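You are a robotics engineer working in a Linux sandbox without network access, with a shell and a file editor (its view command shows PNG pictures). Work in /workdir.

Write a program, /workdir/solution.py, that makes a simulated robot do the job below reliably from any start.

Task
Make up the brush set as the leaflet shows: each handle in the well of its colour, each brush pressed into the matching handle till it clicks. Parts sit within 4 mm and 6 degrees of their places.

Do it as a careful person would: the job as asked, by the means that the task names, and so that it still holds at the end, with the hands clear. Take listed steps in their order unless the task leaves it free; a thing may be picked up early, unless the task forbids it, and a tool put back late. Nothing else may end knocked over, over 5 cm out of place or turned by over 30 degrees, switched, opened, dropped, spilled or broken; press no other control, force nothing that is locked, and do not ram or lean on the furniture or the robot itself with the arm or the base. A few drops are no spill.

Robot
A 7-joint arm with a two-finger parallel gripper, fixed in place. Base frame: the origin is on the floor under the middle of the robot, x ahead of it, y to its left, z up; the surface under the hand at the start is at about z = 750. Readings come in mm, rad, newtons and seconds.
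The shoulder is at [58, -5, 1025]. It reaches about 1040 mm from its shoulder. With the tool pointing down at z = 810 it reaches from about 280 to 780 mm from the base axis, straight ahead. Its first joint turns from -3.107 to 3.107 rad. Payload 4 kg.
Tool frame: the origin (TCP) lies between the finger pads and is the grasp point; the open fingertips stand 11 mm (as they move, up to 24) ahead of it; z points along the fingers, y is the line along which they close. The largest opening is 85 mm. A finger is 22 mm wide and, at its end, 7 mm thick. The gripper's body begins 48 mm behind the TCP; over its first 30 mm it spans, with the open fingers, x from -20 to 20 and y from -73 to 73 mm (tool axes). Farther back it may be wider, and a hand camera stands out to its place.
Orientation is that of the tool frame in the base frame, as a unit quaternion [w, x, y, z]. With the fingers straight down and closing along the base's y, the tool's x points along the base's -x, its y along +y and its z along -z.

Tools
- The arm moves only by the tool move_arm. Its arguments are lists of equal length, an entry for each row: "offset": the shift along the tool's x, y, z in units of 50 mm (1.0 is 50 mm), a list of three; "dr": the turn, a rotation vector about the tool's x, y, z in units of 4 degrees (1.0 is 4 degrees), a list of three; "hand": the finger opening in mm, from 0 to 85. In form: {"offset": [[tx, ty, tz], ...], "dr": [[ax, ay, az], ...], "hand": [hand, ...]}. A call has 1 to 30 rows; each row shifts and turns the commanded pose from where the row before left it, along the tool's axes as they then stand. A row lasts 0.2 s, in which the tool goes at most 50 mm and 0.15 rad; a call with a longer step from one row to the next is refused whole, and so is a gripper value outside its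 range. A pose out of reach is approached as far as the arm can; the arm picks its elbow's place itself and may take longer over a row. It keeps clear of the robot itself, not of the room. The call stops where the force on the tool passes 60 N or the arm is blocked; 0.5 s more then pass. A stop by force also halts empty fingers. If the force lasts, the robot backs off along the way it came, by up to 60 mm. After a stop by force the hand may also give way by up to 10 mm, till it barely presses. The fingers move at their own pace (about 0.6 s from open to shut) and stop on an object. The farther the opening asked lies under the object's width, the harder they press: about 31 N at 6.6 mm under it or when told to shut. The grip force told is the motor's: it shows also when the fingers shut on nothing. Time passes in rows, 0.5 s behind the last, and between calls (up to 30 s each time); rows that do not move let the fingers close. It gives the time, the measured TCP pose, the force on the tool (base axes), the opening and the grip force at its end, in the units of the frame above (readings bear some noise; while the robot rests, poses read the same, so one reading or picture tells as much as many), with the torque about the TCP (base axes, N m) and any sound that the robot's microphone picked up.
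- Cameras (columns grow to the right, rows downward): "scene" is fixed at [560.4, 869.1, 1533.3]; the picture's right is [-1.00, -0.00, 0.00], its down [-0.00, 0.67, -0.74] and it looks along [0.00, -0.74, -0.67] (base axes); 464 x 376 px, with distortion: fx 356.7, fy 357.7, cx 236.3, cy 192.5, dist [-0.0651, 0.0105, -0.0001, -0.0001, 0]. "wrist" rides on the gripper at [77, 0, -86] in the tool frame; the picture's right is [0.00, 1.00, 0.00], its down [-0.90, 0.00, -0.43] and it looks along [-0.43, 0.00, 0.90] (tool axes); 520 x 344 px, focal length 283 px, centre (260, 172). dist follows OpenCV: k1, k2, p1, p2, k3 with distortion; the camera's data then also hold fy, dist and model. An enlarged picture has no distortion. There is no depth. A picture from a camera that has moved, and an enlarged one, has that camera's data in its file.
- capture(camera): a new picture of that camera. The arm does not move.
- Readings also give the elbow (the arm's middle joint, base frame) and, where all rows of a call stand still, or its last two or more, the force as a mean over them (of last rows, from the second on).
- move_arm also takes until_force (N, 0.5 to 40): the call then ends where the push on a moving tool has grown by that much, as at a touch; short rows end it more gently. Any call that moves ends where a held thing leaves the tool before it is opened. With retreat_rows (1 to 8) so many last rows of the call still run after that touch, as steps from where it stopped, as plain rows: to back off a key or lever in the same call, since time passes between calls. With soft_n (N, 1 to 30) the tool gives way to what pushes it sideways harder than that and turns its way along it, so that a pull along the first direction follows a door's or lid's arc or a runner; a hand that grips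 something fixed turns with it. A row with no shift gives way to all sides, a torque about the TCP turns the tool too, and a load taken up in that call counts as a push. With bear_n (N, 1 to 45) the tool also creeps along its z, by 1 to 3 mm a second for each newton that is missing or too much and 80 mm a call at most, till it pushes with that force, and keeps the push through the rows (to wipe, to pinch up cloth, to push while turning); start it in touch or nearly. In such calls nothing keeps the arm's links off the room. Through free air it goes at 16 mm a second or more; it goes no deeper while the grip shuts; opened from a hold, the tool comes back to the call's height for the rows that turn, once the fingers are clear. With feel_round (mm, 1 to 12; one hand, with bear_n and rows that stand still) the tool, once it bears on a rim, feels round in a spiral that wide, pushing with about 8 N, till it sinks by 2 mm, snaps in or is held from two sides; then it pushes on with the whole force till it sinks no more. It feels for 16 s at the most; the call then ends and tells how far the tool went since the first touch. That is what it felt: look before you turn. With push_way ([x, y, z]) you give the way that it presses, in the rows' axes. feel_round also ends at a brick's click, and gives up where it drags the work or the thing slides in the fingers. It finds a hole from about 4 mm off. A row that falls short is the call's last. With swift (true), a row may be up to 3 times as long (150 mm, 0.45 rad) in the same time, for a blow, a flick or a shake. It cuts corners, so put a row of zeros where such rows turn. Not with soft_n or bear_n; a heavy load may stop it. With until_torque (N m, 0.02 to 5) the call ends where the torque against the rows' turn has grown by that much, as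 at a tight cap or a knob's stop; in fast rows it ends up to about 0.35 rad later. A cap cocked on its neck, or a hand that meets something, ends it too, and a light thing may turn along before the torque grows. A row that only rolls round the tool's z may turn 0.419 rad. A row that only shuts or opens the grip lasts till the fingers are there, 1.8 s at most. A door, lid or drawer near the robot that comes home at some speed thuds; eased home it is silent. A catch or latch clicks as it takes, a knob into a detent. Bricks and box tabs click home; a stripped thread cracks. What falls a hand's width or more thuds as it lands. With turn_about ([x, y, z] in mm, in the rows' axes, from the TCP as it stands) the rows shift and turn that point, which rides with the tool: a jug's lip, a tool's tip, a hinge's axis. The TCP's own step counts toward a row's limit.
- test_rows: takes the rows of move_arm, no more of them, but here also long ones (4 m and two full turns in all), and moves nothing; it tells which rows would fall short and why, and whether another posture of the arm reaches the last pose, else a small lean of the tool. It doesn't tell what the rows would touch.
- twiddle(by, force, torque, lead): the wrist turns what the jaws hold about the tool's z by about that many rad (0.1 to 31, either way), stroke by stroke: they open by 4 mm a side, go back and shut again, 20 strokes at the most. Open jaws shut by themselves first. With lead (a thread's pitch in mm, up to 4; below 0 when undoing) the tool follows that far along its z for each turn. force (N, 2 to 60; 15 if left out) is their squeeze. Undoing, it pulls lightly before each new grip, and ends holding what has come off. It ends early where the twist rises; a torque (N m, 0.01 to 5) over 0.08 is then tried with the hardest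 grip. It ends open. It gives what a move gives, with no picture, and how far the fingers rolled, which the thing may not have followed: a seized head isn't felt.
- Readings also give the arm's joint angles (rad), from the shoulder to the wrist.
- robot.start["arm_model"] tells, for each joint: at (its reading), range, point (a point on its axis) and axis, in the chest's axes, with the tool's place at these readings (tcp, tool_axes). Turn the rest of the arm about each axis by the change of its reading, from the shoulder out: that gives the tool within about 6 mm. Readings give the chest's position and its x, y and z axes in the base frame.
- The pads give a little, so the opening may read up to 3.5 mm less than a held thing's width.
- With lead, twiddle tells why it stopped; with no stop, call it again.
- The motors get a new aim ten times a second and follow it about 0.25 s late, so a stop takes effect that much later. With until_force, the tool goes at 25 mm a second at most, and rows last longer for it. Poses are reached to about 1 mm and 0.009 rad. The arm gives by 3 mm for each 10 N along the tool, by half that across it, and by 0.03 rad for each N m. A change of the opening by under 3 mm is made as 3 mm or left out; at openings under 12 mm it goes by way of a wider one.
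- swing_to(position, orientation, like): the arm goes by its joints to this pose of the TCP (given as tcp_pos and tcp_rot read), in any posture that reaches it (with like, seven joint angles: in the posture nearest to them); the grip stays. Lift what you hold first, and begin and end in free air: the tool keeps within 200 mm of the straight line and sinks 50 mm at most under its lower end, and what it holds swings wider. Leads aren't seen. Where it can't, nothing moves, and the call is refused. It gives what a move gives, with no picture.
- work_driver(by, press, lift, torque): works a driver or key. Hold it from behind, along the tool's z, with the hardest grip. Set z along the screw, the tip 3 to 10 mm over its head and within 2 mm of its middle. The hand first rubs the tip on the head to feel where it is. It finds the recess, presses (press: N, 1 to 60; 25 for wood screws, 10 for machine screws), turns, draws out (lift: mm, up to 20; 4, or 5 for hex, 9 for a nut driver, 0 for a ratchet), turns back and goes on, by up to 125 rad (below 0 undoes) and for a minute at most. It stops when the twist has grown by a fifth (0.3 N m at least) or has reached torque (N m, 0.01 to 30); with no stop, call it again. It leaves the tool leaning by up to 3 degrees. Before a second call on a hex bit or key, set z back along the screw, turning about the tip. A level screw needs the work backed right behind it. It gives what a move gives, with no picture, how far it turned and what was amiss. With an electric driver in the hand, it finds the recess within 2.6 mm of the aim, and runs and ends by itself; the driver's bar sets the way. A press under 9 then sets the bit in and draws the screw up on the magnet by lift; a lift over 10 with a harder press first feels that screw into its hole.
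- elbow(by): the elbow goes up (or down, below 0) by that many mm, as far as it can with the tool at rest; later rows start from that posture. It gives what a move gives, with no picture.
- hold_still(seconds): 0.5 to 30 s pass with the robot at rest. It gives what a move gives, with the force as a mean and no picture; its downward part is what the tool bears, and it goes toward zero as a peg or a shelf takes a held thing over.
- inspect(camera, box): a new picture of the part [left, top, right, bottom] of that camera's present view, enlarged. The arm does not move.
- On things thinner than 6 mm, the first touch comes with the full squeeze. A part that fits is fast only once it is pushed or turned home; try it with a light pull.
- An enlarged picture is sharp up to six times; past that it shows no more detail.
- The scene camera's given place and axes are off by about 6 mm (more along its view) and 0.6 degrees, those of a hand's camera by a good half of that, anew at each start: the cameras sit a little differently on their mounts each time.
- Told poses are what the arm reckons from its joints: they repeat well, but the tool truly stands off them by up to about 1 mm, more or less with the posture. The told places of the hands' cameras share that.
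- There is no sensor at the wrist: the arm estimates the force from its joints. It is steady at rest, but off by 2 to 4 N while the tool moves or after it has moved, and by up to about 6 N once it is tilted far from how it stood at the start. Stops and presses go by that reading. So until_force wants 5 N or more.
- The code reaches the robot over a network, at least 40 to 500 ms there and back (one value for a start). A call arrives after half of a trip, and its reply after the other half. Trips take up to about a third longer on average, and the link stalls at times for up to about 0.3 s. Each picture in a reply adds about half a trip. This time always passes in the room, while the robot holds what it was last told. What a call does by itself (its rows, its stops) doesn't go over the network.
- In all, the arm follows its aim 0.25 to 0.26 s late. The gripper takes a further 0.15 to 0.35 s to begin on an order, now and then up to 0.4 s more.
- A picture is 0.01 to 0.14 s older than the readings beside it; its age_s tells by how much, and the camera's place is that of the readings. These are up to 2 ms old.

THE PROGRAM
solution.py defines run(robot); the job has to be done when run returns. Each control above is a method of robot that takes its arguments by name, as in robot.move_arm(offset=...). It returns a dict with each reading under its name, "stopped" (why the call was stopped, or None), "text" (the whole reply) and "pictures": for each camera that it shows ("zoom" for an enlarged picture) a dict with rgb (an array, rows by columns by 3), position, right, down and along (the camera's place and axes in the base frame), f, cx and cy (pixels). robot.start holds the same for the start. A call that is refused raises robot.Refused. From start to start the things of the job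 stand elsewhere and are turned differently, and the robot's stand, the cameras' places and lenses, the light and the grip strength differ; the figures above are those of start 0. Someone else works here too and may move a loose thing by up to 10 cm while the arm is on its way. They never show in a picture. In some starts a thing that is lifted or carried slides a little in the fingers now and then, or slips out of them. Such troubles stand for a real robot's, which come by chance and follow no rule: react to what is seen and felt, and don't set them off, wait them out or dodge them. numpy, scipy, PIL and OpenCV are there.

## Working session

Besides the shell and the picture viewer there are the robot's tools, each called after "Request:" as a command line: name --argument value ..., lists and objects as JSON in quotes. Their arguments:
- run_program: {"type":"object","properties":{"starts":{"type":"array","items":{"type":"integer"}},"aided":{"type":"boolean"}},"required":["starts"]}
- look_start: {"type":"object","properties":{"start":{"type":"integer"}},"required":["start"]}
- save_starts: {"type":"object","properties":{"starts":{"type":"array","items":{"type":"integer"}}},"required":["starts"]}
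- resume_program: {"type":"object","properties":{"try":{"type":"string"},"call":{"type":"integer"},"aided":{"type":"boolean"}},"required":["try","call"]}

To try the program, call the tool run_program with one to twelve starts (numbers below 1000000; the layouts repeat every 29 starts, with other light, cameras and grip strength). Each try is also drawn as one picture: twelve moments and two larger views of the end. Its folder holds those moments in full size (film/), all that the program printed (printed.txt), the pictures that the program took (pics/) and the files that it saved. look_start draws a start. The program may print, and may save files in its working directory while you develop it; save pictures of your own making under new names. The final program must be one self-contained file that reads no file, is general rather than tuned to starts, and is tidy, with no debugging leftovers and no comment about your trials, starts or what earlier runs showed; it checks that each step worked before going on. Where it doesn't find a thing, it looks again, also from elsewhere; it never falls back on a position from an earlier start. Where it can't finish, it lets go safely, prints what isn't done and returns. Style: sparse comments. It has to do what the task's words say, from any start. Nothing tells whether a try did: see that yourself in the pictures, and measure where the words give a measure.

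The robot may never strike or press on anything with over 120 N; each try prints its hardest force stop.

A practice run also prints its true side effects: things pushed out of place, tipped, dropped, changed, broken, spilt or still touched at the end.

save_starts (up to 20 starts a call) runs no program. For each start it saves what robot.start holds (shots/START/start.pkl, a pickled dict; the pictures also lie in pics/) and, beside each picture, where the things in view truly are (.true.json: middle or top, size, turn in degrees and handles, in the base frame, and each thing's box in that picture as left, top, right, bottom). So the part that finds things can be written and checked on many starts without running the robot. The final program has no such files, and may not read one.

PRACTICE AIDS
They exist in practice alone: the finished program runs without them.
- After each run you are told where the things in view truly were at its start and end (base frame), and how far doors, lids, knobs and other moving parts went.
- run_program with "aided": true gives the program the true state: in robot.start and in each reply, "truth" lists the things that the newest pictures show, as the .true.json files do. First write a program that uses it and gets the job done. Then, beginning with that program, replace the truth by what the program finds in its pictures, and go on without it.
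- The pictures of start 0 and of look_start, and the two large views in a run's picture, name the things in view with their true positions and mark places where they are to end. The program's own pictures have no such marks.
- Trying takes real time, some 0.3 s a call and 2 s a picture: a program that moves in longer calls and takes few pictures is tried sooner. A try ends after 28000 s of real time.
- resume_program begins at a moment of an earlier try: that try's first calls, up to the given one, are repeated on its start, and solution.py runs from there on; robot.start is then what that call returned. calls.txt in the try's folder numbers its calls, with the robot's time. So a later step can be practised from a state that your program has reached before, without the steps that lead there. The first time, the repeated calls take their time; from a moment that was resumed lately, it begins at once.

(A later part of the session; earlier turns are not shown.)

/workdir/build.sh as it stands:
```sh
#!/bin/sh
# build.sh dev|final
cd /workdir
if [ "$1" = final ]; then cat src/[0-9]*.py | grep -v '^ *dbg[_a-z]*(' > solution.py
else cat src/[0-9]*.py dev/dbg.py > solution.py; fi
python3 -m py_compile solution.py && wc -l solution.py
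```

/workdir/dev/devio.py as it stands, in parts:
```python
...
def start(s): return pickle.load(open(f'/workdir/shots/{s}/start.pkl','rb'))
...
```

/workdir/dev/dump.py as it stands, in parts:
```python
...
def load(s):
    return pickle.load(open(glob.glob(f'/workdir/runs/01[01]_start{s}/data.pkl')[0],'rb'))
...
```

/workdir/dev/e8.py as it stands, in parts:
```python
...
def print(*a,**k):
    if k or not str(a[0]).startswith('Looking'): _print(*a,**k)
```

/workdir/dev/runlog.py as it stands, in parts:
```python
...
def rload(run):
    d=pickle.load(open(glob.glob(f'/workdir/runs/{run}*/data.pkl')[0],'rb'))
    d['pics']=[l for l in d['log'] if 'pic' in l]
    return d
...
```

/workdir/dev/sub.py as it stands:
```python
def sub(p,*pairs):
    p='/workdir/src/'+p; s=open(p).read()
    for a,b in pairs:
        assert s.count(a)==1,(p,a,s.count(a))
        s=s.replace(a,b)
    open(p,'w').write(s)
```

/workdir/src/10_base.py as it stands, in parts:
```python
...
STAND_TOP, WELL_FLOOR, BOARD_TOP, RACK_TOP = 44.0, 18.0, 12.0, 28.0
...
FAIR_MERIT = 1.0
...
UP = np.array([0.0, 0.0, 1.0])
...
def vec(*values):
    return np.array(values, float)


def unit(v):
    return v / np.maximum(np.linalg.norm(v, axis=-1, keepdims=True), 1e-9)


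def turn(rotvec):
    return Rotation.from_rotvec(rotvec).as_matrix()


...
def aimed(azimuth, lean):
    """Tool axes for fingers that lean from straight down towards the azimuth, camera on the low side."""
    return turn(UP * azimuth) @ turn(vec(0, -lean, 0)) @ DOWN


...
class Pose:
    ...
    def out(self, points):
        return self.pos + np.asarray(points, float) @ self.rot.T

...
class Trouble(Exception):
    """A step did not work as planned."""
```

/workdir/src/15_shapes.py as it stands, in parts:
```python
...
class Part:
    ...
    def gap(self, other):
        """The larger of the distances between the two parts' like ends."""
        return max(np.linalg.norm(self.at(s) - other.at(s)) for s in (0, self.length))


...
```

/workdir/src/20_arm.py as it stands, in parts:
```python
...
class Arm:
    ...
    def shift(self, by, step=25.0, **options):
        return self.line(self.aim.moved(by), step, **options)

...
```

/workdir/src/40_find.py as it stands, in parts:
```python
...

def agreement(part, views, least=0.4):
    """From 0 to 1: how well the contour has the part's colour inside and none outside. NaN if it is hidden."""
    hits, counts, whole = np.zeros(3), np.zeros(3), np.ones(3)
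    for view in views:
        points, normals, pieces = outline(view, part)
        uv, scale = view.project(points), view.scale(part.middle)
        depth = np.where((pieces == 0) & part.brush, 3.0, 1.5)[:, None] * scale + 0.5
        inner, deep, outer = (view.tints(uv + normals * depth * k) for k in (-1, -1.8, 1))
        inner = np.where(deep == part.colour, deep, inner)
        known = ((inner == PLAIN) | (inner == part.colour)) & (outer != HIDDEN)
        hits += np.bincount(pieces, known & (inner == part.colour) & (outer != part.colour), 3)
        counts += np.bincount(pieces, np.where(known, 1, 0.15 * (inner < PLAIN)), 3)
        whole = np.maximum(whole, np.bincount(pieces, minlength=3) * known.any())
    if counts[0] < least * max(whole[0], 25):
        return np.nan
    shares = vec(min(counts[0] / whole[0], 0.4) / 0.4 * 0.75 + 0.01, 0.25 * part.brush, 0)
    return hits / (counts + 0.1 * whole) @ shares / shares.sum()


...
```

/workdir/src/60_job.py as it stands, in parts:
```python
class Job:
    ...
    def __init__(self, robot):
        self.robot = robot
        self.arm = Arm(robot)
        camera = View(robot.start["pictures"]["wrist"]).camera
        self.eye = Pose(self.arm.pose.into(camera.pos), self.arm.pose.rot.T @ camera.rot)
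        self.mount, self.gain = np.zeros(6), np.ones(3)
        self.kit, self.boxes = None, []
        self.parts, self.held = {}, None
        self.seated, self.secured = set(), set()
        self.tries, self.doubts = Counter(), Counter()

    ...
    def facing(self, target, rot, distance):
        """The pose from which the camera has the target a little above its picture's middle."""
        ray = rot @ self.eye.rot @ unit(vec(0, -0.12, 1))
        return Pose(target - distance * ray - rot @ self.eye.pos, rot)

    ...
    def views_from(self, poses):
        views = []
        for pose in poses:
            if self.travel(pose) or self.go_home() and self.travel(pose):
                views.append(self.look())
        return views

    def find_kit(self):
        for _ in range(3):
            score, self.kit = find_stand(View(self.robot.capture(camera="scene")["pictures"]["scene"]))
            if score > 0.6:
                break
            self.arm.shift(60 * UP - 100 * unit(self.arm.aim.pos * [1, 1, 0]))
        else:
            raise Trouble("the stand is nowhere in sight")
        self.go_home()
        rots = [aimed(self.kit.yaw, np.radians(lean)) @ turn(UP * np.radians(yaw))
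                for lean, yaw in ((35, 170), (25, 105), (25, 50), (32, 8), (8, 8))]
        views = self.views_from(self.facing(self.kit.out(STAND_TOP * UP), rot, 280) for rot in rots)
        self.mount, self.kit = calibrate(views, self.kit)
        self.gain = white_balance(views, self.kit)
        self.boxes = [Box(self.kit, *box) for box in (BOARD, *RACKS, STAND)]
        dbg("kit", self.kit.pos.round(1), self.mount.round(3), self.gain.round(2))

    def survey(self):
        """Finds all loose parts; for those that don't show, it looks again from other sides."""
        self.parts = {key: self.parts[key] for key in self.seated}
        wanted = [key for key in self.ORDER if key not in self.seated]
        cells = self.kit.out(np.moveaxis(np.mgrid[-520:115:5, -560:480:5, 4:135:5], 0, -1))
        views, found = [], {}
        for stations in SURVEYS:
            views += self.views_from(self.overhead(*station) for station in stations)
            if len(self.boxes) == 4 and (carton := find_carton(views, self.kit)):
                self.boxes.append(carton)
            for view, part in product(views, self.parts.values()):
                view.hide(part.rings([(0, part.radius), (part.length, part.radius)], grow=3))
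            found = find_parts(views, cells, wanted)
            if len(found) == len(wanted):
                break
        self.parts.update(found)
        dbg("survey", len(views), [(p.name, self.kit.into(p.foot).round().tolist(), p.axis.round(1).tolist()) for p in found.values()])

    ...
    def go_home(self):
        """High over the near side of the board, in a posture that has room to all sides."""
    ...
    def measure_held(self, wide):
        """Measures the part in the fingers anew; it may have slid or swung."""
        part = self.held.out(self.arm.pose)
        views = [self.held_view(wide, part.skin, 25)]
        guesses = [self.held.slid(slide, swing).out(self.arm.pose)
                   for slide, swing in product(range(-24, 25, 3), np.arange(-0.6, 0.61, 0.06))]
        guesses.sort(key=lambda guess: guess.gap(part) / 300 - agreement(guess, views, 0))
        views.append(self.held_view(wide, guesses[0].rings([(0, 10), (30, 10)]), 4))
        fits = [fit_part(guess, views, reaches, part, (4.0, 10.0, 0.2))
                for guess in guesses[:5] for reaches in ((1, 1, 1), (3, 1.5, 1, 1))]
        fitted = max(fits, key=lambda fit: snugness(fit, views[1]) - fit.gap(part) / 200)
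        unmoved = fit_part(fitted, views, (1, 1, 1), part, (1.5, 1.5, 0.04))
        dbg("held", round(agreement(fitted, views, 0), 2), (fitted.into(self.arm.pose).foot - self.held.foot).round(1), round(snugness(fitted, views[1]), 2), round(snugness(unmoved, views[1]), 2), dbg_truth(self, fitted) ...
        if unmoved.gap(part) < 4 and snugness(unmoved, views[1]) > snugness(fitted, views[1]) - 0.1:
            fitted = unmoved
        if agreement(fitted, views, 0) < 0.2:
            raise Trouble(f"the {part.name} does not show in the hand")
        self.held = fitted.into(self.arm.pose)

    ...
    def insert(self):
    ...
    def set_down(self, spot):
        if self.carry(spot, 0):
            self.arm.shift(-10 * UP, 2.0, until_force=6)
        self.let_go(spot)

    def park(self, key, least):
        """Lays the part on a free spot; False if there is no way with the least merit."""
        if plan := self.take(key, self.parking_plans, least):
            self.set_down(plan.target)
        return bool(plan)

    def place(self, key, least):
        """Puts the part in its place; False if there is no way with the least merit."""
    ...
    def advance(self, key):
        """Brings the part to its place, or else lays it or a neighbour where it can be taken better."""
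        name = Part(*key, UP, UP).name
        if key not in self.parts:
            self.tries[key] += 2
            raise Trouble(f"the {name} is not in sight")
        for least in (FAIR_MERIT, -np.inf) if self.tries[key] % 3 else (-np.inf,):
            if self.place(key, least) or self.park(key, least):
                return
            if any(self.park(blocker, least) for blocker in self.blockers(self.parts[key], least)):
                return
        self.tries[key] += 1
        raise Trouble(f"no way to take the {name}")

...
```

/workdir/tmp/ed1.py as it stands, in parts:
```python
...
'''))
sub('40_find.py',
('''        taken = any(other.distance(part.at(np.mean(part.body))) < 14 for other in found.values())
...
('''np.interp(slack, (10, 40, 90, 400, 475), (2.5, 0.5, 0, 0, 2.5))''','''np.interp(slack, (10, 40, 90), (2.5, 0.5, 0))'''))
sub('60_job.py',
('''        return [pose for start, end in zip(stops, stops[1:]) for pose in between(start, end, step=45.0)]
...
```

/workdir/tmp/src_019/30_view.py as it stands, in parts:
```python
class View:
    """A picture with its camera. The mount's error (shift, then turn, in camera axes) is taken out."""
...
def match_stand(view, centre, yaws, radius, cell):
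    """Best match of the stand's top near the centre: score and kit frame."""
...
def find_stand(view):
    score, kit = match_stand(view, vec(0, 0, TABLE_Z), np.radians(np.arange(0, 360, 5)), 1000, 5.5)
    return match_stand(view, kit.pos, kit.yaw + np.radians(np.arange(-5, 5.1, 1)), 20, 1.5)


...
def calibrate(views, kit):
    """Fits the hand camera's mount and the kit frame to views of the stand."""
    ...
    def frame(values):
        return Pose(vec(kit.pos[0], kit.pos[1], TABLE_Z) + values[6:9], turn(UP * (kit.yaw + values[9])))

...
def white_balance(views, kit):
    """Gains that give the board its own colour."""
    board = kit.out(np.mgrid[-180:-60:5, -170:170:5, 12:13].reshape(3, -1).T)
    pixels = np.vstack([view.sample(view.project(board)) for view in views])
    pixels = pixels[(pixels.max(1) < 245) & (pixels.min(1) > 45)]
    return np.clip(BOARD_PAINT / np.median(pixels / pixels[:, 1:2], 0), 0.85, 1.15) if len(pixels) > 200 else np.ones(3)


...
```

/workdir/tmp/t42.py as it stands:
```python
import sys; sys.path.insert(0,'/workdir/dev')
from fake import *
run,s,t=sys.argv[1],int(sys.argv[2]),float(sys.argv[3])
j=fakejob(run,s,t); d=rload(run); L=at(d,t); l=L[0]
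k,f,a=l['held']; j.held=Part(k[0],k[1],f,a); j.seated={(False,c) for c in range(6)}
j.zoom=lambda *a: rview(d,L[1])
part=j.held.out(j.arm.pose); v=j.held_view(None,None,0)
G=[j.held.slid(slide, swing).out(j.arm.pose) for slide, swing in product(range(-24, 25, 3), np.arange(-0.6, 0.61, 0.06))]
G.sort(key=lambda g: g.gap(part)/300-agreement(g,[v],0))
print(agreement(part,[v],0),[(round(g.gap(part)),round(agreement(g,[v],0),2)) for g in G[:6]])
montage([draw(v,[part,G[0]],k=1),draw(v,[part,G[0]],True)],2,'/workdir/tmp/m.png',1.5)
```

View /workdir/tmp/m.png

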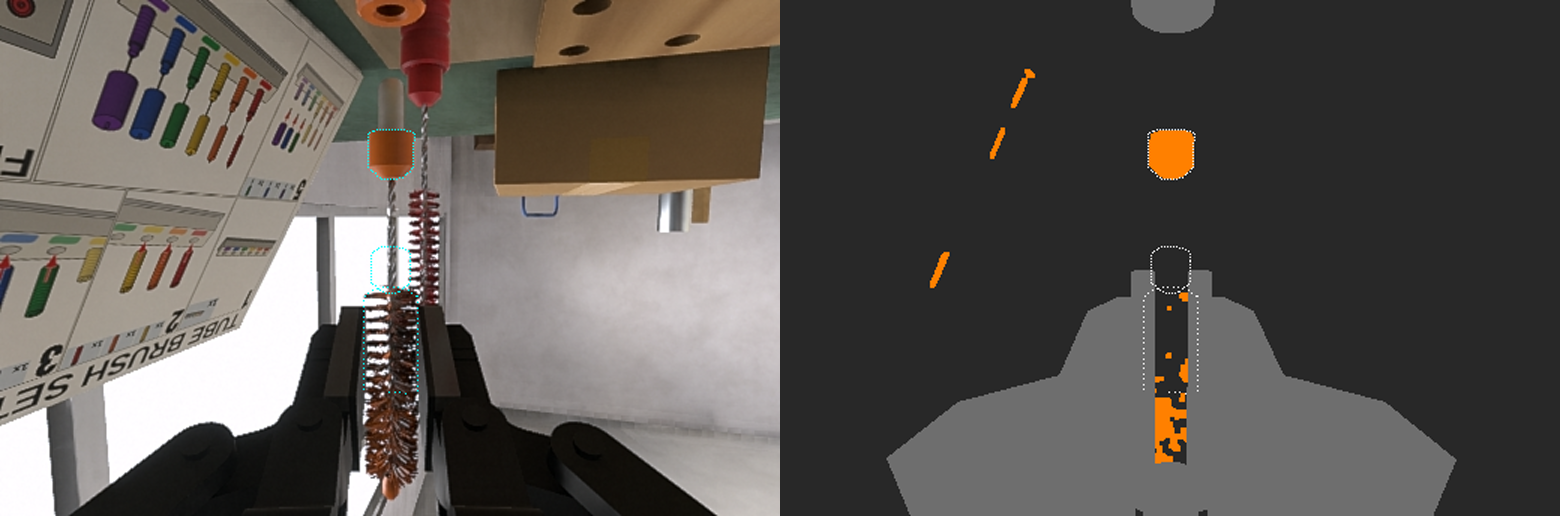

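```bash
cd /workdir && cat > tmp/ed2.py <<'E'
import sys; sys.path.insert(0,'/workdir/dev')
from sub import sub
sub('40_find.py',
('''def agreement(part, views, least=0.4):''','''def agreement(part, views, least=0.4, collar=0.25):'''),
('''0.75 + 0.01, 0.25 * part.brush, 0)''','''0.75 + 0.01, collar * part.brush, 0)'''))
sub('60_job.py',
('''guess.gap(part) / 300 - agreement(guess, views, 0))''','''guess.gap(part) / 300 - agreement(guess, views, 0, 1.0))'''),
('''    def find_kit(self):
        for _ in range(3):
            score, self.kit = find_stand(View(self.robot.capture(camera="scene")["pictures"]["scene"]))
            if score > 0.6:
                break
            self.arm.shift(60 * UP - 100 * unit(self.arm.aim.pos * [1, 1, 0]))
        else:
            raise Trouble("the stand is nowhere in sight")
        self.go_home()
        rots = [aimed(self.kit.yaw, np.radians(lean)) @ turn(UP * np.radians(yaw))
                for lean, yaw in ((35, 170), (25, 105), (25, 50), (32, 8), (8, 8))]
        views = self.views_from(self.facing(self.kit.out(STAND_TOP * UP), rot, 280) for rot in rots)
        self.mount, self.kit = calibrate(views, self.kit)
        self.gain = white_balance(views, self.kit)
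''','''    def spot_stand(self):
        """A rough kit frame from either camera; the arm draws back if neither shows the stand."""
        for _ in range(3):
            for camera in ("scene", "wrist"):
                score, kit = find_stand(View(self.robot.capture(camera=camera)["pictures"][camera]))
                if score > 0.6:
                    return kit
            self.arm.shift(60 * UP - 80 * unit(self.arm.aim.pos * [1, 1, 0]))
        raise Trouble("the stand is nowhere in sight")

    def stand_views(self):
        """Views of the stand from several sides, each aimed by the one before."""
        views = []
        for lean, yaw in np.radians(((35, 170), (25, 105), (25, 50), (32, 8), (8, 8))):
            rot = aimed(self.kit.yaw, lean) @ turn(UP * yaw)
            for view in self.views_from([self.facing(self.kit.out(STAND_TOP * UP), rot, 280)]):
                score, kit = match_stand(view, self.kit.pos, self.kit.yaw + np.radians(np.arange(-3, 4)), 120, 2.0)
                if score > 0.5:
                    self.kit = kit
                    views.append(view)
        return views

    def find_kit(self):
        """Sets the kit frame, the hand camera's corrections and the kit's fixed bodies."""
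        for _ in range(3):
            self.kit = self.spot_stand()
            self.go_home()
            views = self.stand_views()
            with suppress(Trouble):
                self.mount, self.kit = calibrate(views, self.kit)
                break
        else:
            raise Trouble("the stand can't be measured")
        self.gain = white_balance(views, self.kit)
'''),
('''        self.seated, self.secured = set(), set()
''','''        self.seated, self.secured, self.parked = set(), set(), set()
'''),
('''        self.parts = {key: self.parts[key] for key in self.seated}
''','''        self.parts = {key: self.parts[key] for key in self.seated}
        self.parked.clear()
'''),
('''            self.set_down(plan.target)
        return bool(plan)
''','''            self.set_down(plan.target)
            self.parked.add(key)
        return bool(plan)
'''),
('''        for least in (FAIR_MERIT, -np.inf) if self.tries[key] % 3 else (-np.inf,):
''','''        for least in (-np.inf,) if key in self.parked else (FAIR_MERIT, -np.inf):
'''))
E
python3 tmp/ed2.py; sed -i 's/agreement(g,\[v\],0)/agreement(g,[v],0,1.)/g; s/agreement(part,\[v\],0)/agreement(part,[v],0,1.)/' tmp/t42.py; python3 tmp/t42.py 020_start66 66 758.3; cat > tmp/t43.py <<'E'
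import sys,json; sys.path.insert(0,'/workdir/dev')
from runlog import *
# wrist-view matching of the stand, on the logged calibration views and on the start pictures
for r in sorted(glob.glob('runs/020_*'))+sorted(glob.glob('runs/017_*')):
    d=rload(r[5:]); kit=Pose(*d['kit']); true=vec(730,80,750) if r.endswith('020_start72') else kit.pos
    o=[]
    for l in d['pics'][:5]:
        p=dict(l['pic']); p['rgb']=cv2.imdecode(p['rgb'],1); t0=time.time()
        sc,k=match_stand(View(p),true+[60,-50,0],kit.yaw+np.radians(np.arange(-3,4)+1),120,2.0); o.append('%.2f %2.0f %.0f'%(sc,np.linalg.norm((k.pos-true)[:2]),np.degrees(k.yaw-kit.yaw)))
    print(r[5:],' | '.join(o),round(time.time()-t0,2))
o=[]
for s in range(29):
    st=pickle.load(open(f'/workdir/shots/{s}/start.pkl','rb')); a=find_stand(View(st['pictures']['scene'])); b=find_stand(View(st['pictures']['wrist']))
    o.append('%d: %.2f %.2f %.0f'%(s,a[0],b[0],np.linalg.norm(a[1].pos-b[1].pos)))
print(' | '.join(o))
E
python3 tmp/t43.py
```

```text
0.7224522124259366 [(5, np.float64(0.74)), (0, np.float64(0.72)), (5, np.float64(0.73)), (9, np.float64(0.73)), (9, np.float64(0.72)), (14, np.float64(0.73))]
020_start100 0.86  6 0 | 0.60 42 0 | 0.78  4 0 | 0.82  3 0 | 0.86  3 0 0.12
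020_start58 0.85  4 0 | 0.66 50 0 | 0.87  6 0 | 0.89  7 0 | 0.89  5 0 0.1
020_start64 0.84  6 0 | 0.66 44 0 | 0.70  3 -1 | 0.80  2 0 | 0.23 200 -2 0.16
020_start65 0.87  5 0 | 0.64 40 0 | 0.81  4 0 | 0.84  4 0 | 0.86  3 0 0.18
020_start66 0.81  3 0 | 0.67 44 0 | 0.80  4 0 | 0.83  3 0 | 0.83  3 0 0.17
020_start68 0.90  4 0 | 0.57 46 0 | 0.77  2 0 | 0.87  3 0 | 0.91  3 0 0.15
020_start72 0.79  4 0 | 0.75  4 0 | 0.68  4 0 | 0.77  4 0 | 0.80  4 0 0.13
020_start74 0.76  3 0 | 0.59 46 0 | 0.79  2 0 | 0.79  3 0 | 0.81  3 0 0.1
020_start77 0.89  2 0 | 0.67 44 0 | 0.74  2 0 | 0.87  3 0 | 0.89  2 0 0.1
020_start78 0.89  4 0 | 0.66 42 0 | 0.81  2 0 | 0.87  3 0 | 0.88  2 0 0.1
020_start83 0.83  1 0 | 0.67 46 0 | 0.86  2 0 | 0.86  2 0 | 0.85  2 0 0.1
020_start84 0.87  0 0 | 0.69  0 0 | 0.88  2 1 | 0.89  2 0 | 0.88  2 0 0.1
017_start10 0.77  2 -0 | 0.56 47 1 | 0.75  4 -0 | 0.78  5 1 | 0.83  4 -0 0.1
017_start11 0.86  3 1 | 0.66 46 0 | 0.86  2 0 | 0.87  3 1 | 0.87  3 0 0.1
017_start27 0.84  3 0 | 0.65 46 0 | 0.66  6 0 | 0.82  4 0 | 0.82  4 0 0.13
017_start3 0.79  2 0 | 0.60 44 0 | 0.82  0 0 | 0.76  0 0 | 0.81  0 0 0.13
017_start30 0.79  2 0 | 0.60 44 0 | 0.82  0 0 | 0.76  0 0 | 0.81  0 0 0.11
017_start35 0.76  5 0 | 0.59 46 0 | 0.76  3 -1 | 0.83  5 -1 | 0.83  4 0 0.11
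017_start41 0.84  4 0 | 0.67 45 0 | 0.81  5 0 | 0.84  6 0 | 0.86  6 0 0.1
017_start42 0.88  0 0 | 0.69 46 0 | 0.72  3 0 | 0.90  3 0 | 0.88  3 0 0.1
017_start43 0.86  4 0 | 0.67 42 0 | 0.70  6 0 | 0.84  6 0 | 0.86  4 0 0.13
017_start49 0.86  3 -1 | 0.67 46 0 | 0.68  6 -1 | 0.87  6 0 | 0.87  6 0 0.13
017_start57 0.81  6 0 | 0.61 42 0 | 0.75  5 0 | 0.81  4 0 | 0.82  4 0 0.14
017_start8 0.86  0 0 | 0.67 46 0 | 0.79  3 0 | 0.84  2 0 | 0.83  2 0 0.15
0: 0.86 0.80 16 | 1: 0.91 0.58 51 | 2: 0.88 0.34 448 | 3: 0.86 0.34 471 | 4: 0.85 0.50 43 | 5: 0.90 0.84 16 | 6: 0.91 0.45 41 | 7: 0.80 0.40 24 | 8: 0.91 0.34 452 | 9: 0.90 0.37 236 | 10: 0.87 0.42 41 | 11: 0.88 0.34 430 | 12: 0.90 0.88 10 | 13: 0.88 0.66 11 | 14: 0.88 0.38 724 | 15: 0.89 0.30 198 | 16: 0.92 0.34 239 | 17: 0.90 0.38 684 | 18: 0.88 0.32 231 | 19: 0.90 0.86 8 | 20: 0.91 0.54 53 | 21: 0.87 0.34 487 | 22: 0.88 0.34 461 | 23: 0.89 0.75 42 | 24: 0.87 0.34 370 | 25: 0.88 0.36 553 | 26: 0.87 0.58 47 | 27: 0.91 0.62 66 | 28: 0.91 0.39 709
```

```bash
cd /workdir && cat > tmp/ed3.py <<'E'
import sys; sys.path.insert(0,'/workdir/dev')
from sub import sub
sub('60_job.py',
('''        """Views of the stand from several sides, each aimed by the one before."""
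        views = []
''','''        """Views of the stand from several sides; the one that shows it best corrects the kit frame."""
        views, best = [], 0.5
'''),
('''                if score > 0.5:
                    self.kit = kit
                    views.append(view)
''','''                if score > best:
                    best, self.kit = score, kit
                views.append(view)
'''))
E
python3 tmp/ed3.py; ./build.sh dev
```

```text
1537 solution.py
```

Request:
run_program --starts '[72,65,86,87,89,92,99,104,108,109,110,111]' --aided true

```text
start 72: the program ran to its end; ended at 640 s after 496 calls; force stops 0; side effects: none; picture: runs/021_start72/film.png
truly, at the start (base frame, mm): red brush handle middle [659.0, 262.0, 797.0], turned 36.0 degrees; orange brush handle middle [471.0, 279.0, 797.0], turned -78.0 degrees; yellow brush handle middle [555.0, 439.0, 782.0], turned 177.0 degrees; green brush handle middle [629.0, 215.0, 797.0], turned 35.0 degrees; blue brush handle middle [714.0, 272.0, 797.0], turned -26.0 degrees; purple brush handle middle [502.0, 425.0, 785.0], turned 94.0 degrees; red tube brush middle [665.0, -138.0, 824.0], turned 0.0 degrees; orange tube brush middle [535.0, -202.0, 824.0], turned 0.0 degrees; yellow tube brush middle [600.0, -138.0, 824.0], turned 0.0 degrees; green tube brush middle [665.0, -202.0, 824.0], turned 0.0 degrees; blue tube brush middle [635.0, -31.0, 777.0], turned 76.0 degrees; purple tube brush middle [507.0, -259.0, 778.0], turned -29.0 degrees; brush set kit board middle [635.0, 80.0, 764.0], turned -90.0 degrees; white brush stand middle [730.0, 80.0, 778.0], turned -90.0 degrees; carton of handles middle [610.0, 590.0, 805.0], turned -90.0 degrees
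truly, at the end (base frame, mm): red brush handle middle [738.0, 195.0, 803.0], turned 37.0 degrees; orange brush handle middle [738.0, 149.0, 803.0], turned 21.0 degrees; yellow brush handle middle [737.0, 102.0, 803.0], turned 111.0 degrees; green brush handle middle [737.0, 57.0, 803.0], turned 64.0 degrees; blue brush handle middle [738.0, 11.0, 803.0], turned -27.0 degrees; purple brush handle middle [739.0, -35.0, 803.0], turned 103.0 degrees; red tube brush middle [738.0, 195.0, 885.0], turned 0.0 degrees; orange tube brush middle [738.0, 149.0, 885.0], turned 45.0 degrees; yellow tube brush middle [737.0, 102.0, 885.0], turned 0.0 degrees; green tube brush middle [737.0, 57.0, 885.0], turned 10.0 degrees; blue tube brush middle [738.0, 11.0, 885.0], turned -138.0 degrees; purple tube brush middle [739.0, -35.0, 885.0], turned 170.0 degrees; brush set kit board middle [635.0, 80.0, 764.0], turned -90.0 degrees; white brush stand middle [730.0, 80.0, 778.0], turned -90.0 degrees
The brush set is made up.

start 65: the program ran to its end; ended at 678 s after 528 calls; force stops 0; side effects: none; picture: runs/021_start65/film.png
truly, at the start (base frame, mm): red brush handle middle [415.0, 248.0, 759.0], turned -90.0 degrees; orange brush handle middle [649.0, 165.0, 797.0], turned 28.0 degrees; yellow brush handle middle [577.0, 230.0, 797.0], turned 10.0 degrees; green brush handle middle [599.0, 156.0, 797.0], turned -35.0 degrees; blue brush handle middle [615.0, 224.0, 797.0], turned -118.0 degrees; purple brush handle middle [462.0, 331.0, 797.0], turned 15.0 degrees; red tube brush middle [665.0, -138.0, 824.0], turned 0.0 degrees; orange tube brush middle [535.0, -202.0, 824.0], turned 0.0 degrees; yellow tube brush middle [600.0, -138.0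, 824.0], turned 0.0 degrees; green tube brush middle [665.0, -202.0, 824.0], turned 0.0 degrees; blue tube brush middle [444.0, 180.0, 767.0], turned -61.0 degrees; purple tube brush middle [420.0, -85.0, 767.0], turned -152.0 degrees; brush set kit board middle [635.0, 80.0, 764.0], turned -90.0 degrees; white brush stand middle [730.0, 80.0, 778.0], turned -90.0 degrees
truly, at the end (base frame, mm): red brush handle middle [737.0, 195.0, 803.0], turned -29.0 degrees; orange brush handle middle [738.0, 148.0, 803.0], turned 68.0 degrees; yellow brush handle middle [737.0, 102.0, 803.0], turned 69.0 degrees; green brush handle middle [738.0, 57.0, 803.0], turned -30.0 degrees; blue brush handle middle [738.0, 10.0, 803.0], turned -118.0 degrees; purple brush handle middle [738.0, -34.0, 803.0], turned 30.0 degrees; red tube brush middle [737.0, 195.0, 885.0], turned 0.0 degrees; orange tube brush middle [738.0, 148.0, 885.0], turned 50.0 degrees; yellow tube brush middle [737.0, 102.0, 885.0], turned 1.0 degrees; green tube brush middle [738.0, 57.0, 885.0], turned 6.0 degrees; blue tube brush middle [738.0, 10.0, 885.0], turned 145.0 degrees; purple tube brush middle [738.0, -34.0, 885.0], turned 79.0 degrees; brush set kit board middle [635.0, 80.0, 764.0], turned -90.0 degrees; white brush stand middle [730.0, 80.0, 778.0], turned -90.0 degrees
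The brush set is made up.

start 86: the program ran to its end; ended at 1213 s after 741 calls; force stops 0; side effects: none; picture: runs/021_start86/film.png
truly, at the start (base frame, mm): red brush handle middle [483.0, 88.0, 797.0], turned -121.0 degrees; orange brush handle middle [713.0, 490.0, 782.0], turned -151.0 degrees; yellow brush handle middle [537.0, 489.0, 782.0], turned 96.0 degrees; green brush handle middle [514.0, 15.0, 797.0], turned -20.0 degrees; blue brush handle middle [482.0, 408.0, 797.0], turned 110.0 degrees; purple brush handle middle [537.0, 147.0, 797.0], turned 36.0 degrees; red tube brush middle [665.0, -88.0, 824.0], turned 0.0 degrees; orange tube brush middle [535.0, -152.0, 824.0], turned 0.0 degrees; yellow tube brush middle [600.0, -88.0, 824.0], turned 0.0 degrees; green tube brush middle [665.0, -152.0, 824.0], turned 0.0 degrees; blue tube brush middle [675.0, -241.0, 765.0], turned -27.0 degrees; purple tube brush middle [598.0, -3.0, 780.0], turned 67.0 degrees
truly, at the end (base frame, mm): red brush handle middle [738.0, 246.0, 803.0], turned -104.0 degrees; orange brush handle middle [738.0, 198.0, 803.0], turned 168.0 degrees; yellow brush handle middle [738.0, 152.0, 803.0], turned 40.0 degrees; green brush handle middle [737.0, 106.0, 803.0], turned -8.0 degrees; blue brush handle middle [737.0, 60.0, 803.0], turned 110.0 degrees; purple brush handle middle [738.0, 14.0, 803.0], turned 51.0 degrees; red tube brush middle [738.0, 246.0, 885.0], turned 0.0 degrees; orange tube brush middle [738.0, 198.0, 885.0], turned 42.0 degrees; yellow tube brush middle [738.0, 152.0, 885.0], turned 1.0 degrees; green tube brush middle [737.0, 106.0, 885.0], turned 6.0 degrees; blue tube brush middle [737.0, 60.0, 885.0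], turned -111.0 degrees; purple tube brush middle [738.0, 14.0, 885.0], turned -155.0 degrees; brush set kit board middle [635.0, 130.0, 764.0], turned -90.0 degrees; white brush stand middle [730.0, 130.0, 778.0], turned -90.0 degrees
Looking again: no way to take the orange handle
Looking again: the orange handle is not where it was
The brush set is made up.

start 87: the program ran to its end; ended at 965 s after 543 calls; force stops 0; side effects: none; picture: runs/021_start87/film.png
truly, at the start (base frame, mm): red brush handle middle [478.0, 356.0, 797.0], turned -90.0 degrees; orange brush handle middle [643.0, 242.0, 797.0], turned 18.0 degrees; yellow brush handle middle [530.0, 277.0, 797.0], turned -58.0 degrees; green brush handle middle [511.0, 477.0, 785.0], turned -112.0 degrees; blue brush handle middle [721.0, 335.0, 797.0], turned -179.0 degrees; purple brush handle middle [736.0, 383.0, 797.0], turned -43.0 degrees; red tube brush middle [665.0, -88.0, 824.0], turned 0.0 degrees; orange tube brush middle [535.0, -152.0, 824.0], turned 0.0 degrees; yellow tube brush middle [600.0, -88.0, 824.0], turned 0.0 degrees; green tube brush middle [665.0, -152.0, 824.0], turned 0.0 degrees; blue tube brush middle [643.0, -303.0, 765.0], turned -127.0 degrees; purple tube brush middle [508.0, 16.0, 780.0], turned -51.0 degrees; brush set kit board middle [635.0, 130.0, 764.0], turned -90.0 degrees
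truly, at the end (base frame, mm): red brush handle middle [738.0, 246.0, 803.0], turned -90.0 degrees; orange brush handle middle [737.0, 199.0, 803.0], turned 88.0 degrees; yellow brush handle middle [737.0, 152.0, 803.0], turned -58.0 degrees; green brush handle middle [737.0, 106.0, 803.0], turned -109.0 degrees; blue brush handle middle [737.0, 60.0, 803.0], turned 75.0 degrees; purple brush handle middle [737.0, 14.0, 803.0], turned 1.0 degrees; red tube brush middle [738.0, 246.0, 885.0], turned -28.0 degrees; orange tube brush middle [737.0, 199.0, 885.0], turned 55.0 degrees; yellow tube brush middle [737.0, 152.0, 885.0], turned -4.0 degrees; green tube brush middle [737.0, 106.0, 885.0], turned 15.0 degrees; blue tube brush middle [737.0, 60.0, 885.0], turned -147.0 degrees; purple tube brush middle [737.0, 14.0, 885.0], turned -151.0 degrees; brush set kit board middle [635.0, 130.0, 764.0], turned -90.0 degrees; white brush stand middle [730.0, 130.0, 778.0], turned -90.0 degrees
Looking again: stopped in row 17: the held thing left the tool; the commanded pose is now the measured one
The brush set is made up.

start 89: the program ran to its end; ended at 1204 s after 686 calls; force stops 0; side effects: none; picture: runs/021_start89/film.png
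truly, at the start (base frame, mm): red brush handle middle [629.0, 195.0, 797.0], turned -106.0 degrees; orange brush handle middle [633.0, 255.0, 797.0], turned -34.0 degrees; yellow brush handle middle [548.0, 139.0, 797.0], turned 131.0 degrees; green brush handle middle [585.0, 169.0, 797.0], turned 145.0 degrees; blue brush handle middle [530.0, 207.0, 797.0], turned -83.0 degrees; purple brush handle middle [536.0, 436.0, 785.0], turned 84.0 degrees; red tube brush middle [665.0, -138.0, 824.0], turned 0.0 degrees; orange tube brush middle [535.0, -202.0, 824.0], turned 0.0 degrees; yellow tube brush middle [600.0, -138.0, 824.0], turned 0.0 degrees; green tube brush middle [665.0, -202.0, 824.0], turned 0.0 degrees; blue tube brush middle [513.0, -48.0, 777.0], turned 8.0 degrees; purple tube brush middle [559.0, 38.0, 780.0], turned 3.0 degrees; brush set kit board middle [635.0, 80.0, 764.0], turned -90.0 degrees; white brush stand middle [730.0, 80.0, 778.0], turned -90.0 degrees
truly, at the end (base frame, mm): red brush handle middle [739.0, 195.0, 803.0], turned -106.0 degrees; orange brush handle middle [737.0, 148.0, 803.0], turned 11.0 degrees; yellow brush handle middle [737.0, 103.0, 803.0], turned -86.0 degrees; green brush handle middle [737.0, 56.0, 803.0], turned -165.0 degrees; blue brush handle middle [737.0, 12.0, 803.0], turned -72.0 degrees; purple brush handle middle [738.0, -34.0, 803.0], turned 69.0 degrees; red tube brush middle [739.0, 195.0, 885.0], turned 0.0 degrees; orange tube brush middle [737.0, 148.0, 885.0], turned 51.0 degrees; yellow tube brush middle [737.0, 103.0, 885.0], turned 1.0 degrees; green tube brush middle [737.0, 56.0, 885.0], turned 7.0 degrees; blue tube brush middle [737.0, 12.0, 885.0], turned 174.0 degrees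; purple tube brush middle [738.0, -34.0, 885.0], turned -151.0 degrees; brush set kit board middle [635.0, 80.0, 764.0], turned -90.0 degrees; white brush stand middle [730.0, 80.0, 778.0], turned -90.0 degrees
Looking again: stopped in row 6: the held thing left the tool; the commanded pose is now the measured one
Looking again: stopped in row 7: the held thing left the tool; the commanded pose is now the measured one
Looking again: stopped in row 4: the held thing left the tool; the commanded pose is now the measured one
The brush set is made up.

start 92: the program ran to its end; ended at 778 s after 517 calls; force stops 0; side effects: none; picture: runs/021_start92/film.png
truly, at the start (base frame, mm): red brush handle middle [553.0, 445.0, 785.0], turned -74.0 degrees; orange brush handle middle [521.0, 160.0, 797.0], turned 115.0 degrees; yellow brush handle middle [738.0, 384.0, 797.0], turned -126.0 degrees; green brush handle middle [437.0, 91.0, 785.0], turned -17.0 degrees; blue brush handle middle [735.0, 314.0, 797.0], turned -117.0 degrees; purple brush handle middle [542.0, 46.0, 797.0], turned 143.0 degrees; red tube brush middle [665.0, -138.0, 824.0], turned 0.0 degrees; orange tube brush middle [535.0, -202.0, 824.0], turned 0.0 degrees; yellow tube brush middle [600.0, -138.0, 824.0], turned 0.0 degrees; green tube brush middle [665.0, -202.0, 824.0], turned 0.0 degrees; blue tube brush middle [580.0, -359.0, 765.0], turned -90.0 degrees; purple tube brush middle [458.0, -197.0, 780.0], turned -31.0 degrees; brush set kit board middle [635.0, 80.0, 764.0], turned -90.0 degrees; white brush stand middle [730.0, 80.0, 778.0], turned -90.0 degrees
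truly, at the end (base frame, mm): red brush handle middle [737.0, 196.0, 803.0], turned -94.0 degrees; orange brush handle middle [737.0, 148.0, 803.0], turned 115.0 degrees; yellow brush handle middle [737.0, 102.0, 803.0], turned -114.0 degrees; green brush handle middle [737.0, 56.0, 803.0], turned -35.0 degrees; blue brush handle middle [738.0, 11.0, 803.0], turned -116.0 degrees; purple brush handle middle [738.0, -35.0, 803.0], turned 156.0 degrees; red tube brush middle [737.0, 196.0, 885.0], turned -23.0 degrees; orange tube brush middle [737.0, 148.0, 885.0], turned 45.0 degrees; yellow tube brush middle [737.0, 102.0, 885.0], turned 10.0 degrees; green tube brush middle [737.0, 56.0, 885.0], turned 8.0 degrees; blue tube brush middle [737.0, 11.0, 885.0], turned 173.0 degrees; purple tube brush middle [738.0, -35.0, 885.0], turned -111.0 degrees; brush set kit board middle [635.0, 80.0, 764.0], turned -90.0 degrees; white brush stand middle [730.0, 80.0, 778.0], turned -90.0 degrees
The brush set is made up.

start 99: the program ran to its end; ended at 716 s after 511 calls; force stops 0; side effects: none; picture: runs/021_start99/film.png
truly, at the start (base frame, mm): red brush handle middle [640.0, 11.0, 797.0], turned -170.0 degrees; orange brush handle middle [505.0, 258.0, 797.0], turned 1.0 degrees; yellow brush handle middle [470.0, 347.0, 797.0], turned 65.0 degrees; green brush handle middle [497.0, -10.0, 797.0], turned -19.0 degrees; blue brush handle middle [466.0, 292.0, 797.0], turned -139.0 degrees; purple brush handle middle [551.0, 230.0, 797.0], turned -116.0 degrees; red tube brush middle [665.0, -138.0, 824.0], turned 0.0 degrees; orange tube brush middle [535.0, -202.0, 824.0], turned 0.0 degrees; yellow tube brush middle [600.0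, -138.0, 824.0], turned 0.0 degrees; green tube brush middle [665.0, -202.0, 824.0], turned 0.0 degrees; blue tube brush middle [773.0, -338.0, 765.0], turned 146.0 degrees; purple tube brush middle [520.0, -303.0, 768.0], turned -80.0 degrees; brush set kit board middle [635.0, 80.0, 764.0], turned -90.0 degrees; white brush stand middle [730.0, 80.0, 778.0], turned -90.0 degrees
truly, at the end (base frame, mm): red brush handle middle [738.0, 196.0, 803.0], turned -170.0 degrees; orange brush handle middle [737.0, 148.0, 803.0], turned 75.0 degrees; yellow brush handle middle [737.0, 103.0, 803.0], turned 66.0 degrees; green brush handle middle [737.0, 56.0, 803.0], turned -18.0 degrees; blue brush handle middle [737.0, 10.0, 803.0], turned -136.0 degrees; purple brush handle middle [737.0, -36.0, 803.0], turned -125.0 degrees; red tube brush middle [738.0, 196.0, 885.0], turned 0.0 degrees; orange tube brush middle [737.0, 148.0, 885.0], turned 50.0 degrees; yellow tube brush middle [737.0, 103.0, 885.0], turned 1.0 degrees; green tube brush middle [737.0, 56.0, 885.0], turned 1.0 degrees; blue tube brush middle [737.0, 10.0, 885.0], turned -129.0 degrees; purple tube brush middle [737.0, -36.0, 885.0], turned 45.0 degrees; brush set kit board middle [635.0, 80.0, 764.0], turned -90.0 degrees; white brush stand middle [730.0, 80.0, 778.0], turned -90.0 degrees
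The brush set is made up.

start 104: the program ran to its end; ended at 750 s after 510 calls; force stops 0; side effects: none; picture: runs/021_start104/film.png
truly, at the start (base frame, mm): red brush handle middle [599.0, 317.0, 797.0], turned 115.0 degrees; orange brush handle middle [561.0, 178.0, 797.0], turned -128.0 degrees; yellow brush handle middle [613.0, 258.0, 797.0], turned 128.0 degrees; green brush handle middle [491.0, 147.0, 797.0], turned 127.0 degrees; blue brush handle middle [517.0, 210.0, 797.0], turned -96.0 degrees; purple brush handle middle [701.0, 385.0, 797.0], turned 158.0 degrees; red tube brush middle [665.0, -38.0, 824.0], turned 0.0 degrees; orange tube brush middle [535.0, -102.0, 824.0], turned 0.0 degrees; yellow tube brush middle [600.0, -38.0, 824.0], turned 0.0 degrees; green tube brush middle [665.0, -102.0, 824.0], turned 0.0 degrees; blue tube brush middle [475.0, -89.0, 776.0], turned -17.0 degrees; purple tube brush middle [624.0, -161.0, 777.0], turned -22.0 degrees; brush set kit board middle [635.0, 180.0, 764.0], turned -90.0 degrees; white brush stand middle [730.0, 180.0, 778.0], turned -90.0 degrees
truly, at the end (base frame, mm): red brush handle middle [737.0, 294.0, 803.0], turned 115.0 degrees; orange brush handle middle [737.0, 248.0, 803.0], turned -63.0 degrees; yellow brush handle middle [737.0, 202.0, 803.0], turned 133.0 degrees; green brush handle middle [737.0, 157.0, 803.0], turned 128.0 degrees; blue brush handle middle [737.0, 111.0, 803.0], turned -81.0 degrees; purple brush handle middle [738.0, 64.0, 803.0], turned 173.0 degrees; red tube brush middle [738.0, 294.0, 885.0], turned -54.0 degrees; orange tube brush middle [737.0, 248.0, 885.0], turned 10.0 degrees; yellow tube brush middle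 [737.0, 202.0, 885.0], turned 14.0 degrees; green tube brush middle [737.0, 157.0, 885.0], turned 10.0 degrees; blue tube brush middle [737.0, 111.0, 885.0], turned -134.0 degrees; purple tube brush middle [738.0, 64.0, 885.0], turned -180.0 degrees; brush set kit board middle [635.0, 180.0, 764.0], turned -90.0 degrees; white brush stand middle [730.0, 180.0, 778.0], turned -90.0 degrees
The brush set is made up.

start 108: the program ran to its end; ended at 668 s after 522 calls; force stops 0; side effects: none; picture: runs/021_start108/film.png
truly, at the start (base frame, mm): red brush handle middle [711.0, 400.0, 797.0], turned -114.0 degrees; orange brush handle middle [416.0, 372.0, 759.0], turned 95.0 degrees; yellow brush handle middle [484.0, 203.0, 797.0], turned 42.0 degrees; green brush handle middle [550.0, 215.0, 797.0], turned 167.0 degrees; blue brush handle middle [666.0, 14.0, 797.0], turned -2.0 degrees; purple brush handle middle [735.0, 267.0, 797.0], turned 156.0 degrees; red tube brush middle [665.0, -138.0, 824.0], turned 0.0 degrees; orange tube brush middle [535.0, -202.0, 824.0], turned 0.0 degrees; yellow tube brush middle [600.0, -138.0, 824.0], turned 0.0 degrees; green tube brush middle [665.0, -202.0, 824.0], turned 0.0 degrees; blue tube brush middle [643.0, 166.0, 776.0], turned -14.0 degrees; purple tube brush middle [428.0, -215.0, 767.0], turned -145.0 degrees; brush set kit board middle [635.0, 80.0, 764.0], turned -90.0 degrees; white brush stand middle [730.0, 80.0, 778.0], turned -90.0 degrees
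truly, at the end (base frame, mm): red brush handle middle [738.0, 195.0, 803.0], turned -114.0 degrees; orange brush handle middle [737.0, 148.0, 803.0], turned -29.0 degrees; yellow brush handle middle [737.0, 103.0, 803.0], turned 48.0 degrees; green brush handle middle [737.0, 56.0, 803.0], turned 168.0 degrees; blue brush handle middle [737.0, 10.0, 803.0], turned 3.0 degrees; purple brush handle middle [737.0, -36.0, 803.0], turned 135.0 degrees; red tube brush middle [738.0, 195.0, 885.0], turned 0.0 degrees; orange tube brush middle [737.0, 148.0, 885.0], turned 45.0 degrees; yellow tube brush middle [737.0, 103.0, 885.0], turned 0.0 degrees; green tube brush middle [737.0, 56.0, 885.0], turned 5.0 degrees; blue tube brush middle [737.0, 10.0, 885.0], turned -101.0 degrees; purple tube brush middle [737.0, -36.0, 885.0], turned 110.0 degrees; brush set kit board middle [635.0, 80.0, 764.0], turned -90.0 degrees; white brush stand middle [730.0, 80.0, 778.0], turned -90.0 degrees
The brush set is made up.

start 109: the program ran to its end; ended at 653 s after 490 calls; force stops 0; side effects: none; picture: runs/021_start109/film.png
truly, at the start (base frame, mm): red brush handle middle [521.0, 239.0, 797.0], turned 39.0 degrees; orange brush handle middle [475.0, 165.0, 797.0], turned 125.0 degrees; yellow brush handle middle [680.0, 436.0, 785.0], turned 128.0 degrees; green brush handle middle [581.0, 161.0, 797.0], turned -91.0 degrees; blue brush handle middle [526.0, 197.0, 797.0], turned -62.0 degrees; purple brush handle middle [598.0, 435.0, 785.0], turned 162.0 degrees; red tube brush middle [665.0, -138.0, 824.0], turned 0.0 degrees; orange tube brush middle [535.0, -202.0, 824.0], turned 0.0 degrees; yellow tube brush middle [600.0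, -138.0, 824.0], turned 0.0 degrees; green tube brush middle [665.0, -202.0, 824.0], turned 0.0 degrees; blue tube brush middle [638.0, 9.0, 777.0], turned 60.0 degrees; purple tube brush middle [424.0, -232.0, 767.0], turned 173.0 degrees; brush set kit board middle [635.0, 80.0, 764.0], turned -90.0 degrees; white brush stand middle [730.0, 80.0, 778.0], turned -90.0 degrees
truly, at the end (base frame, mm): red brush handle middle [737.0, 195.0, 803.0], turned 63.0 degrees; orange brush handle middle [737.0, 148.0, 803.0], turned -140.0 degrees; yellow brush handle middle [737.0, 102.0, 803.0], turned 122.0 degrees; green brush handle middle [737.0, 56.0, 803.0], turned -91.0 degrees; blue brush handle middle [737.0, 10.0, 803.0], turned -67.0 degrees; purple brush handle middle [738.0, -36.0, 803.0], turned 156.0 degrees; red tube brush middle [737.0, 195.0, 885.0], turned 0.0 degrees; orange tube brush middle [737.0, 148.0, 885.0], turned 50.0 degrees; yellow tube brush middle [737.0, 102.0, 885.0], turned 0.0 degrees; green tube brush middle [737.0, 56.0, 885.0], turned 11.0 degrees; blue tube brush middle [737.0, 10.0, 885.0], turned -154.0 degrees; purple tube brush middle [738.0, -36.0, 885.0], turned -160.0 degrees; brush set kit board middle [635.0, 80.0, 764.0], turned -90.0 degrees; white brush stand middle [730.0, 80.0, 778.0], turned -90.0 degrees
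The brush set is made up.

start 110: the program ran to its end; ended at 738 s after 478 calls; force stops 0; side effects: none; picture: runs/021_start110/film.png
truly, at the start (base frame, mm): red brush handle middle [565.0, 100.0, 797.0], turned -92.0 degrees; orange brush handle middle [555.0, 253.0, 797.0], turned 82.0 degrees; yellow brush handle middle [417.0, 386.0, 759.0], turned -90.0 degrees; green brush handle middle [606.0, 339.0, 797.0], turned -97.0 degrees; blue brush handle middle [566.0, 523.0, 785.0], turned 167.0 degrees; purple brush handle middle [542.0, 339.0, 797.0], turned 51.0 degrees; red tube brush middle [665.0, -38.0, 824.0], turned 0.0 degrees; orange tube brush middle [535.0, -102.0, 824.0], turned 0.0 degrees; yellow tube brush middle [600.0, -38.0, 824.0], turned 0.0 degrees; green tube brush middle [665.0, -102.0, 824.0], turned 0.0 degrees; blue tube brush middle [498.0, -170.0, 765.0], turned 15.0 degrees; purple tube brush middle [404.0, -33.0, 767.0], turned 144.0 degrees; brush set kit board middle [635.0, 180.0, 764.0], turned -90.0 degrees; white brush stand middle [730.0, 180.0, 778.0], turned -90.0 degrees
truly, at the end (base frame, mm): red brush handle middle [738.0, 295.0, 803.0], turned -92.0 degrees; orange brush handle middle [738.0, 249.0, 803.0], turned 153.0 degrees; yellow brush handle middle [738.0, 202.0, 803.0], turned -150.0 degrees; green brush handle middle [737.0, 156.0, 803.0], turned -80.0 degrees; blue brush handle middle [738.0, 110.0, 803.0], turned 171.0 degrees; purple brush handle middle [739.0, 64.0, 803.0], turned 60.0 degrees; red tube brush middle [738.0, 295.0, 885.0], turned -49.0 degrees; orange tube brush middle [738.0, 249.0, 885.0], turned 5.0 degrees; yellow tube brush middle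 [738.0, 203.0, 885.0], turned 4.0 degrees; green tube brush middle [737.0, 156.0, 885.0], turned 15.0 degrees; blue tube brush middle [738.0, 110.0, 885.0], turned -118.0 degrees; purple tube brush middle [739.0, 64.0, 885.0], turned 110.0 degrees; brush set kit board middle [635.0, 180.0, 764.0], turned -90.0 degrees; white brush stand middle [730.0, 180.0, 778.0], turned -90.0 degrees
The brush set is made up.

start 111: the program ran to its end; ended at 828 s after 630 calls; force stops 0; side effects: none; picture: runs/021_start111/film.png
truly, at the start (base frame, mm): red brush handle middle [756.0, 304.0, 797.0], turned -69.0 degrees; orange brush handle middle [684.0, 420.0, 785.0], turned -89.0 degrees; yellow brush handle middle [615.0, 428.0, 785.0], turned 58.0 degrees; green brush handle middle [576.0, 224.0, 797.0], turned 13.0 degrees; blue brush handle middle [657.0, 248.0, 797.0], turned 77.0 degrees; purple brush handle middle [474.0, 259.0, 797.0], turned -39.0 degrees; red tube brush middle [665.0, -138.0, 824.0], turned 0.0 degrees; orange tube brush middle [535.0, -202.0, 824.0], turned 0.0 degrees; yellow tube brush middle [600.0, -138.0, 824.0], turned 0.0 degrees; green tube brush middle [665.0, -202.0, 824.0], turned 0.0 degrees; blue tube brush middle [532.0, -269.0, 767.0], turned -134.0 degrees; purple tube brush middle [583.0, -17.0, 780.0], turned 83.0 degrees; brush set kit board middle [635.0, 80.0, 764.0], turned -90.0 degrees; white brush stand middle [730.0, 80.0, 778.0], turned -90.0 degrees
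truly, at the end (base frame, mm): red brush handle middle [738.0, 195.0, 803.0], turned -70.0 degrees; orange brush handle middle [737.0, 148.0, 803.0], turned -79.0 degrees; yellow brush handle middle [737.0, 102.0, 803.0], turned 70.0 degrees; green brush handle middle [737.0, 56.0, 803.0], turned 14.0 degrees; blue brush handle middle [738.0, 11.0, 803.0], turned 76.0 degrees; purple brush handle middle [738.0, -36.0, 803.0], turned -27.0 degrees; red tube brush middle [738.0, 195.0, 885.0], turned 0.0 degrees; orange tube brush middle [737.0, 148.0, 885.0], turned 50.0 degrees; yellow tube brush middle [737.0, 102.0, 885.0], turned 6.0 degrees; green tube brush middle [737.0, 56.0, 885.0], turned 27.0 degrees; blue tube brush middle [738.0, 11.0, 885.0], turned -120.0 degrees; purple tube brush middle [738.0, -36.0, 885.0], turned -72.0 degrees; brush set kit board middle [635.0, 80.0, 764.0], turned -90.0 degrees; white brush stand middle [730.0, 80.0, 778.0], turned -90.0 degrees
Looking again: stopped in row 8: the held thing left the tool; the commanded pose is now the measured one
The brush set is made up.
```

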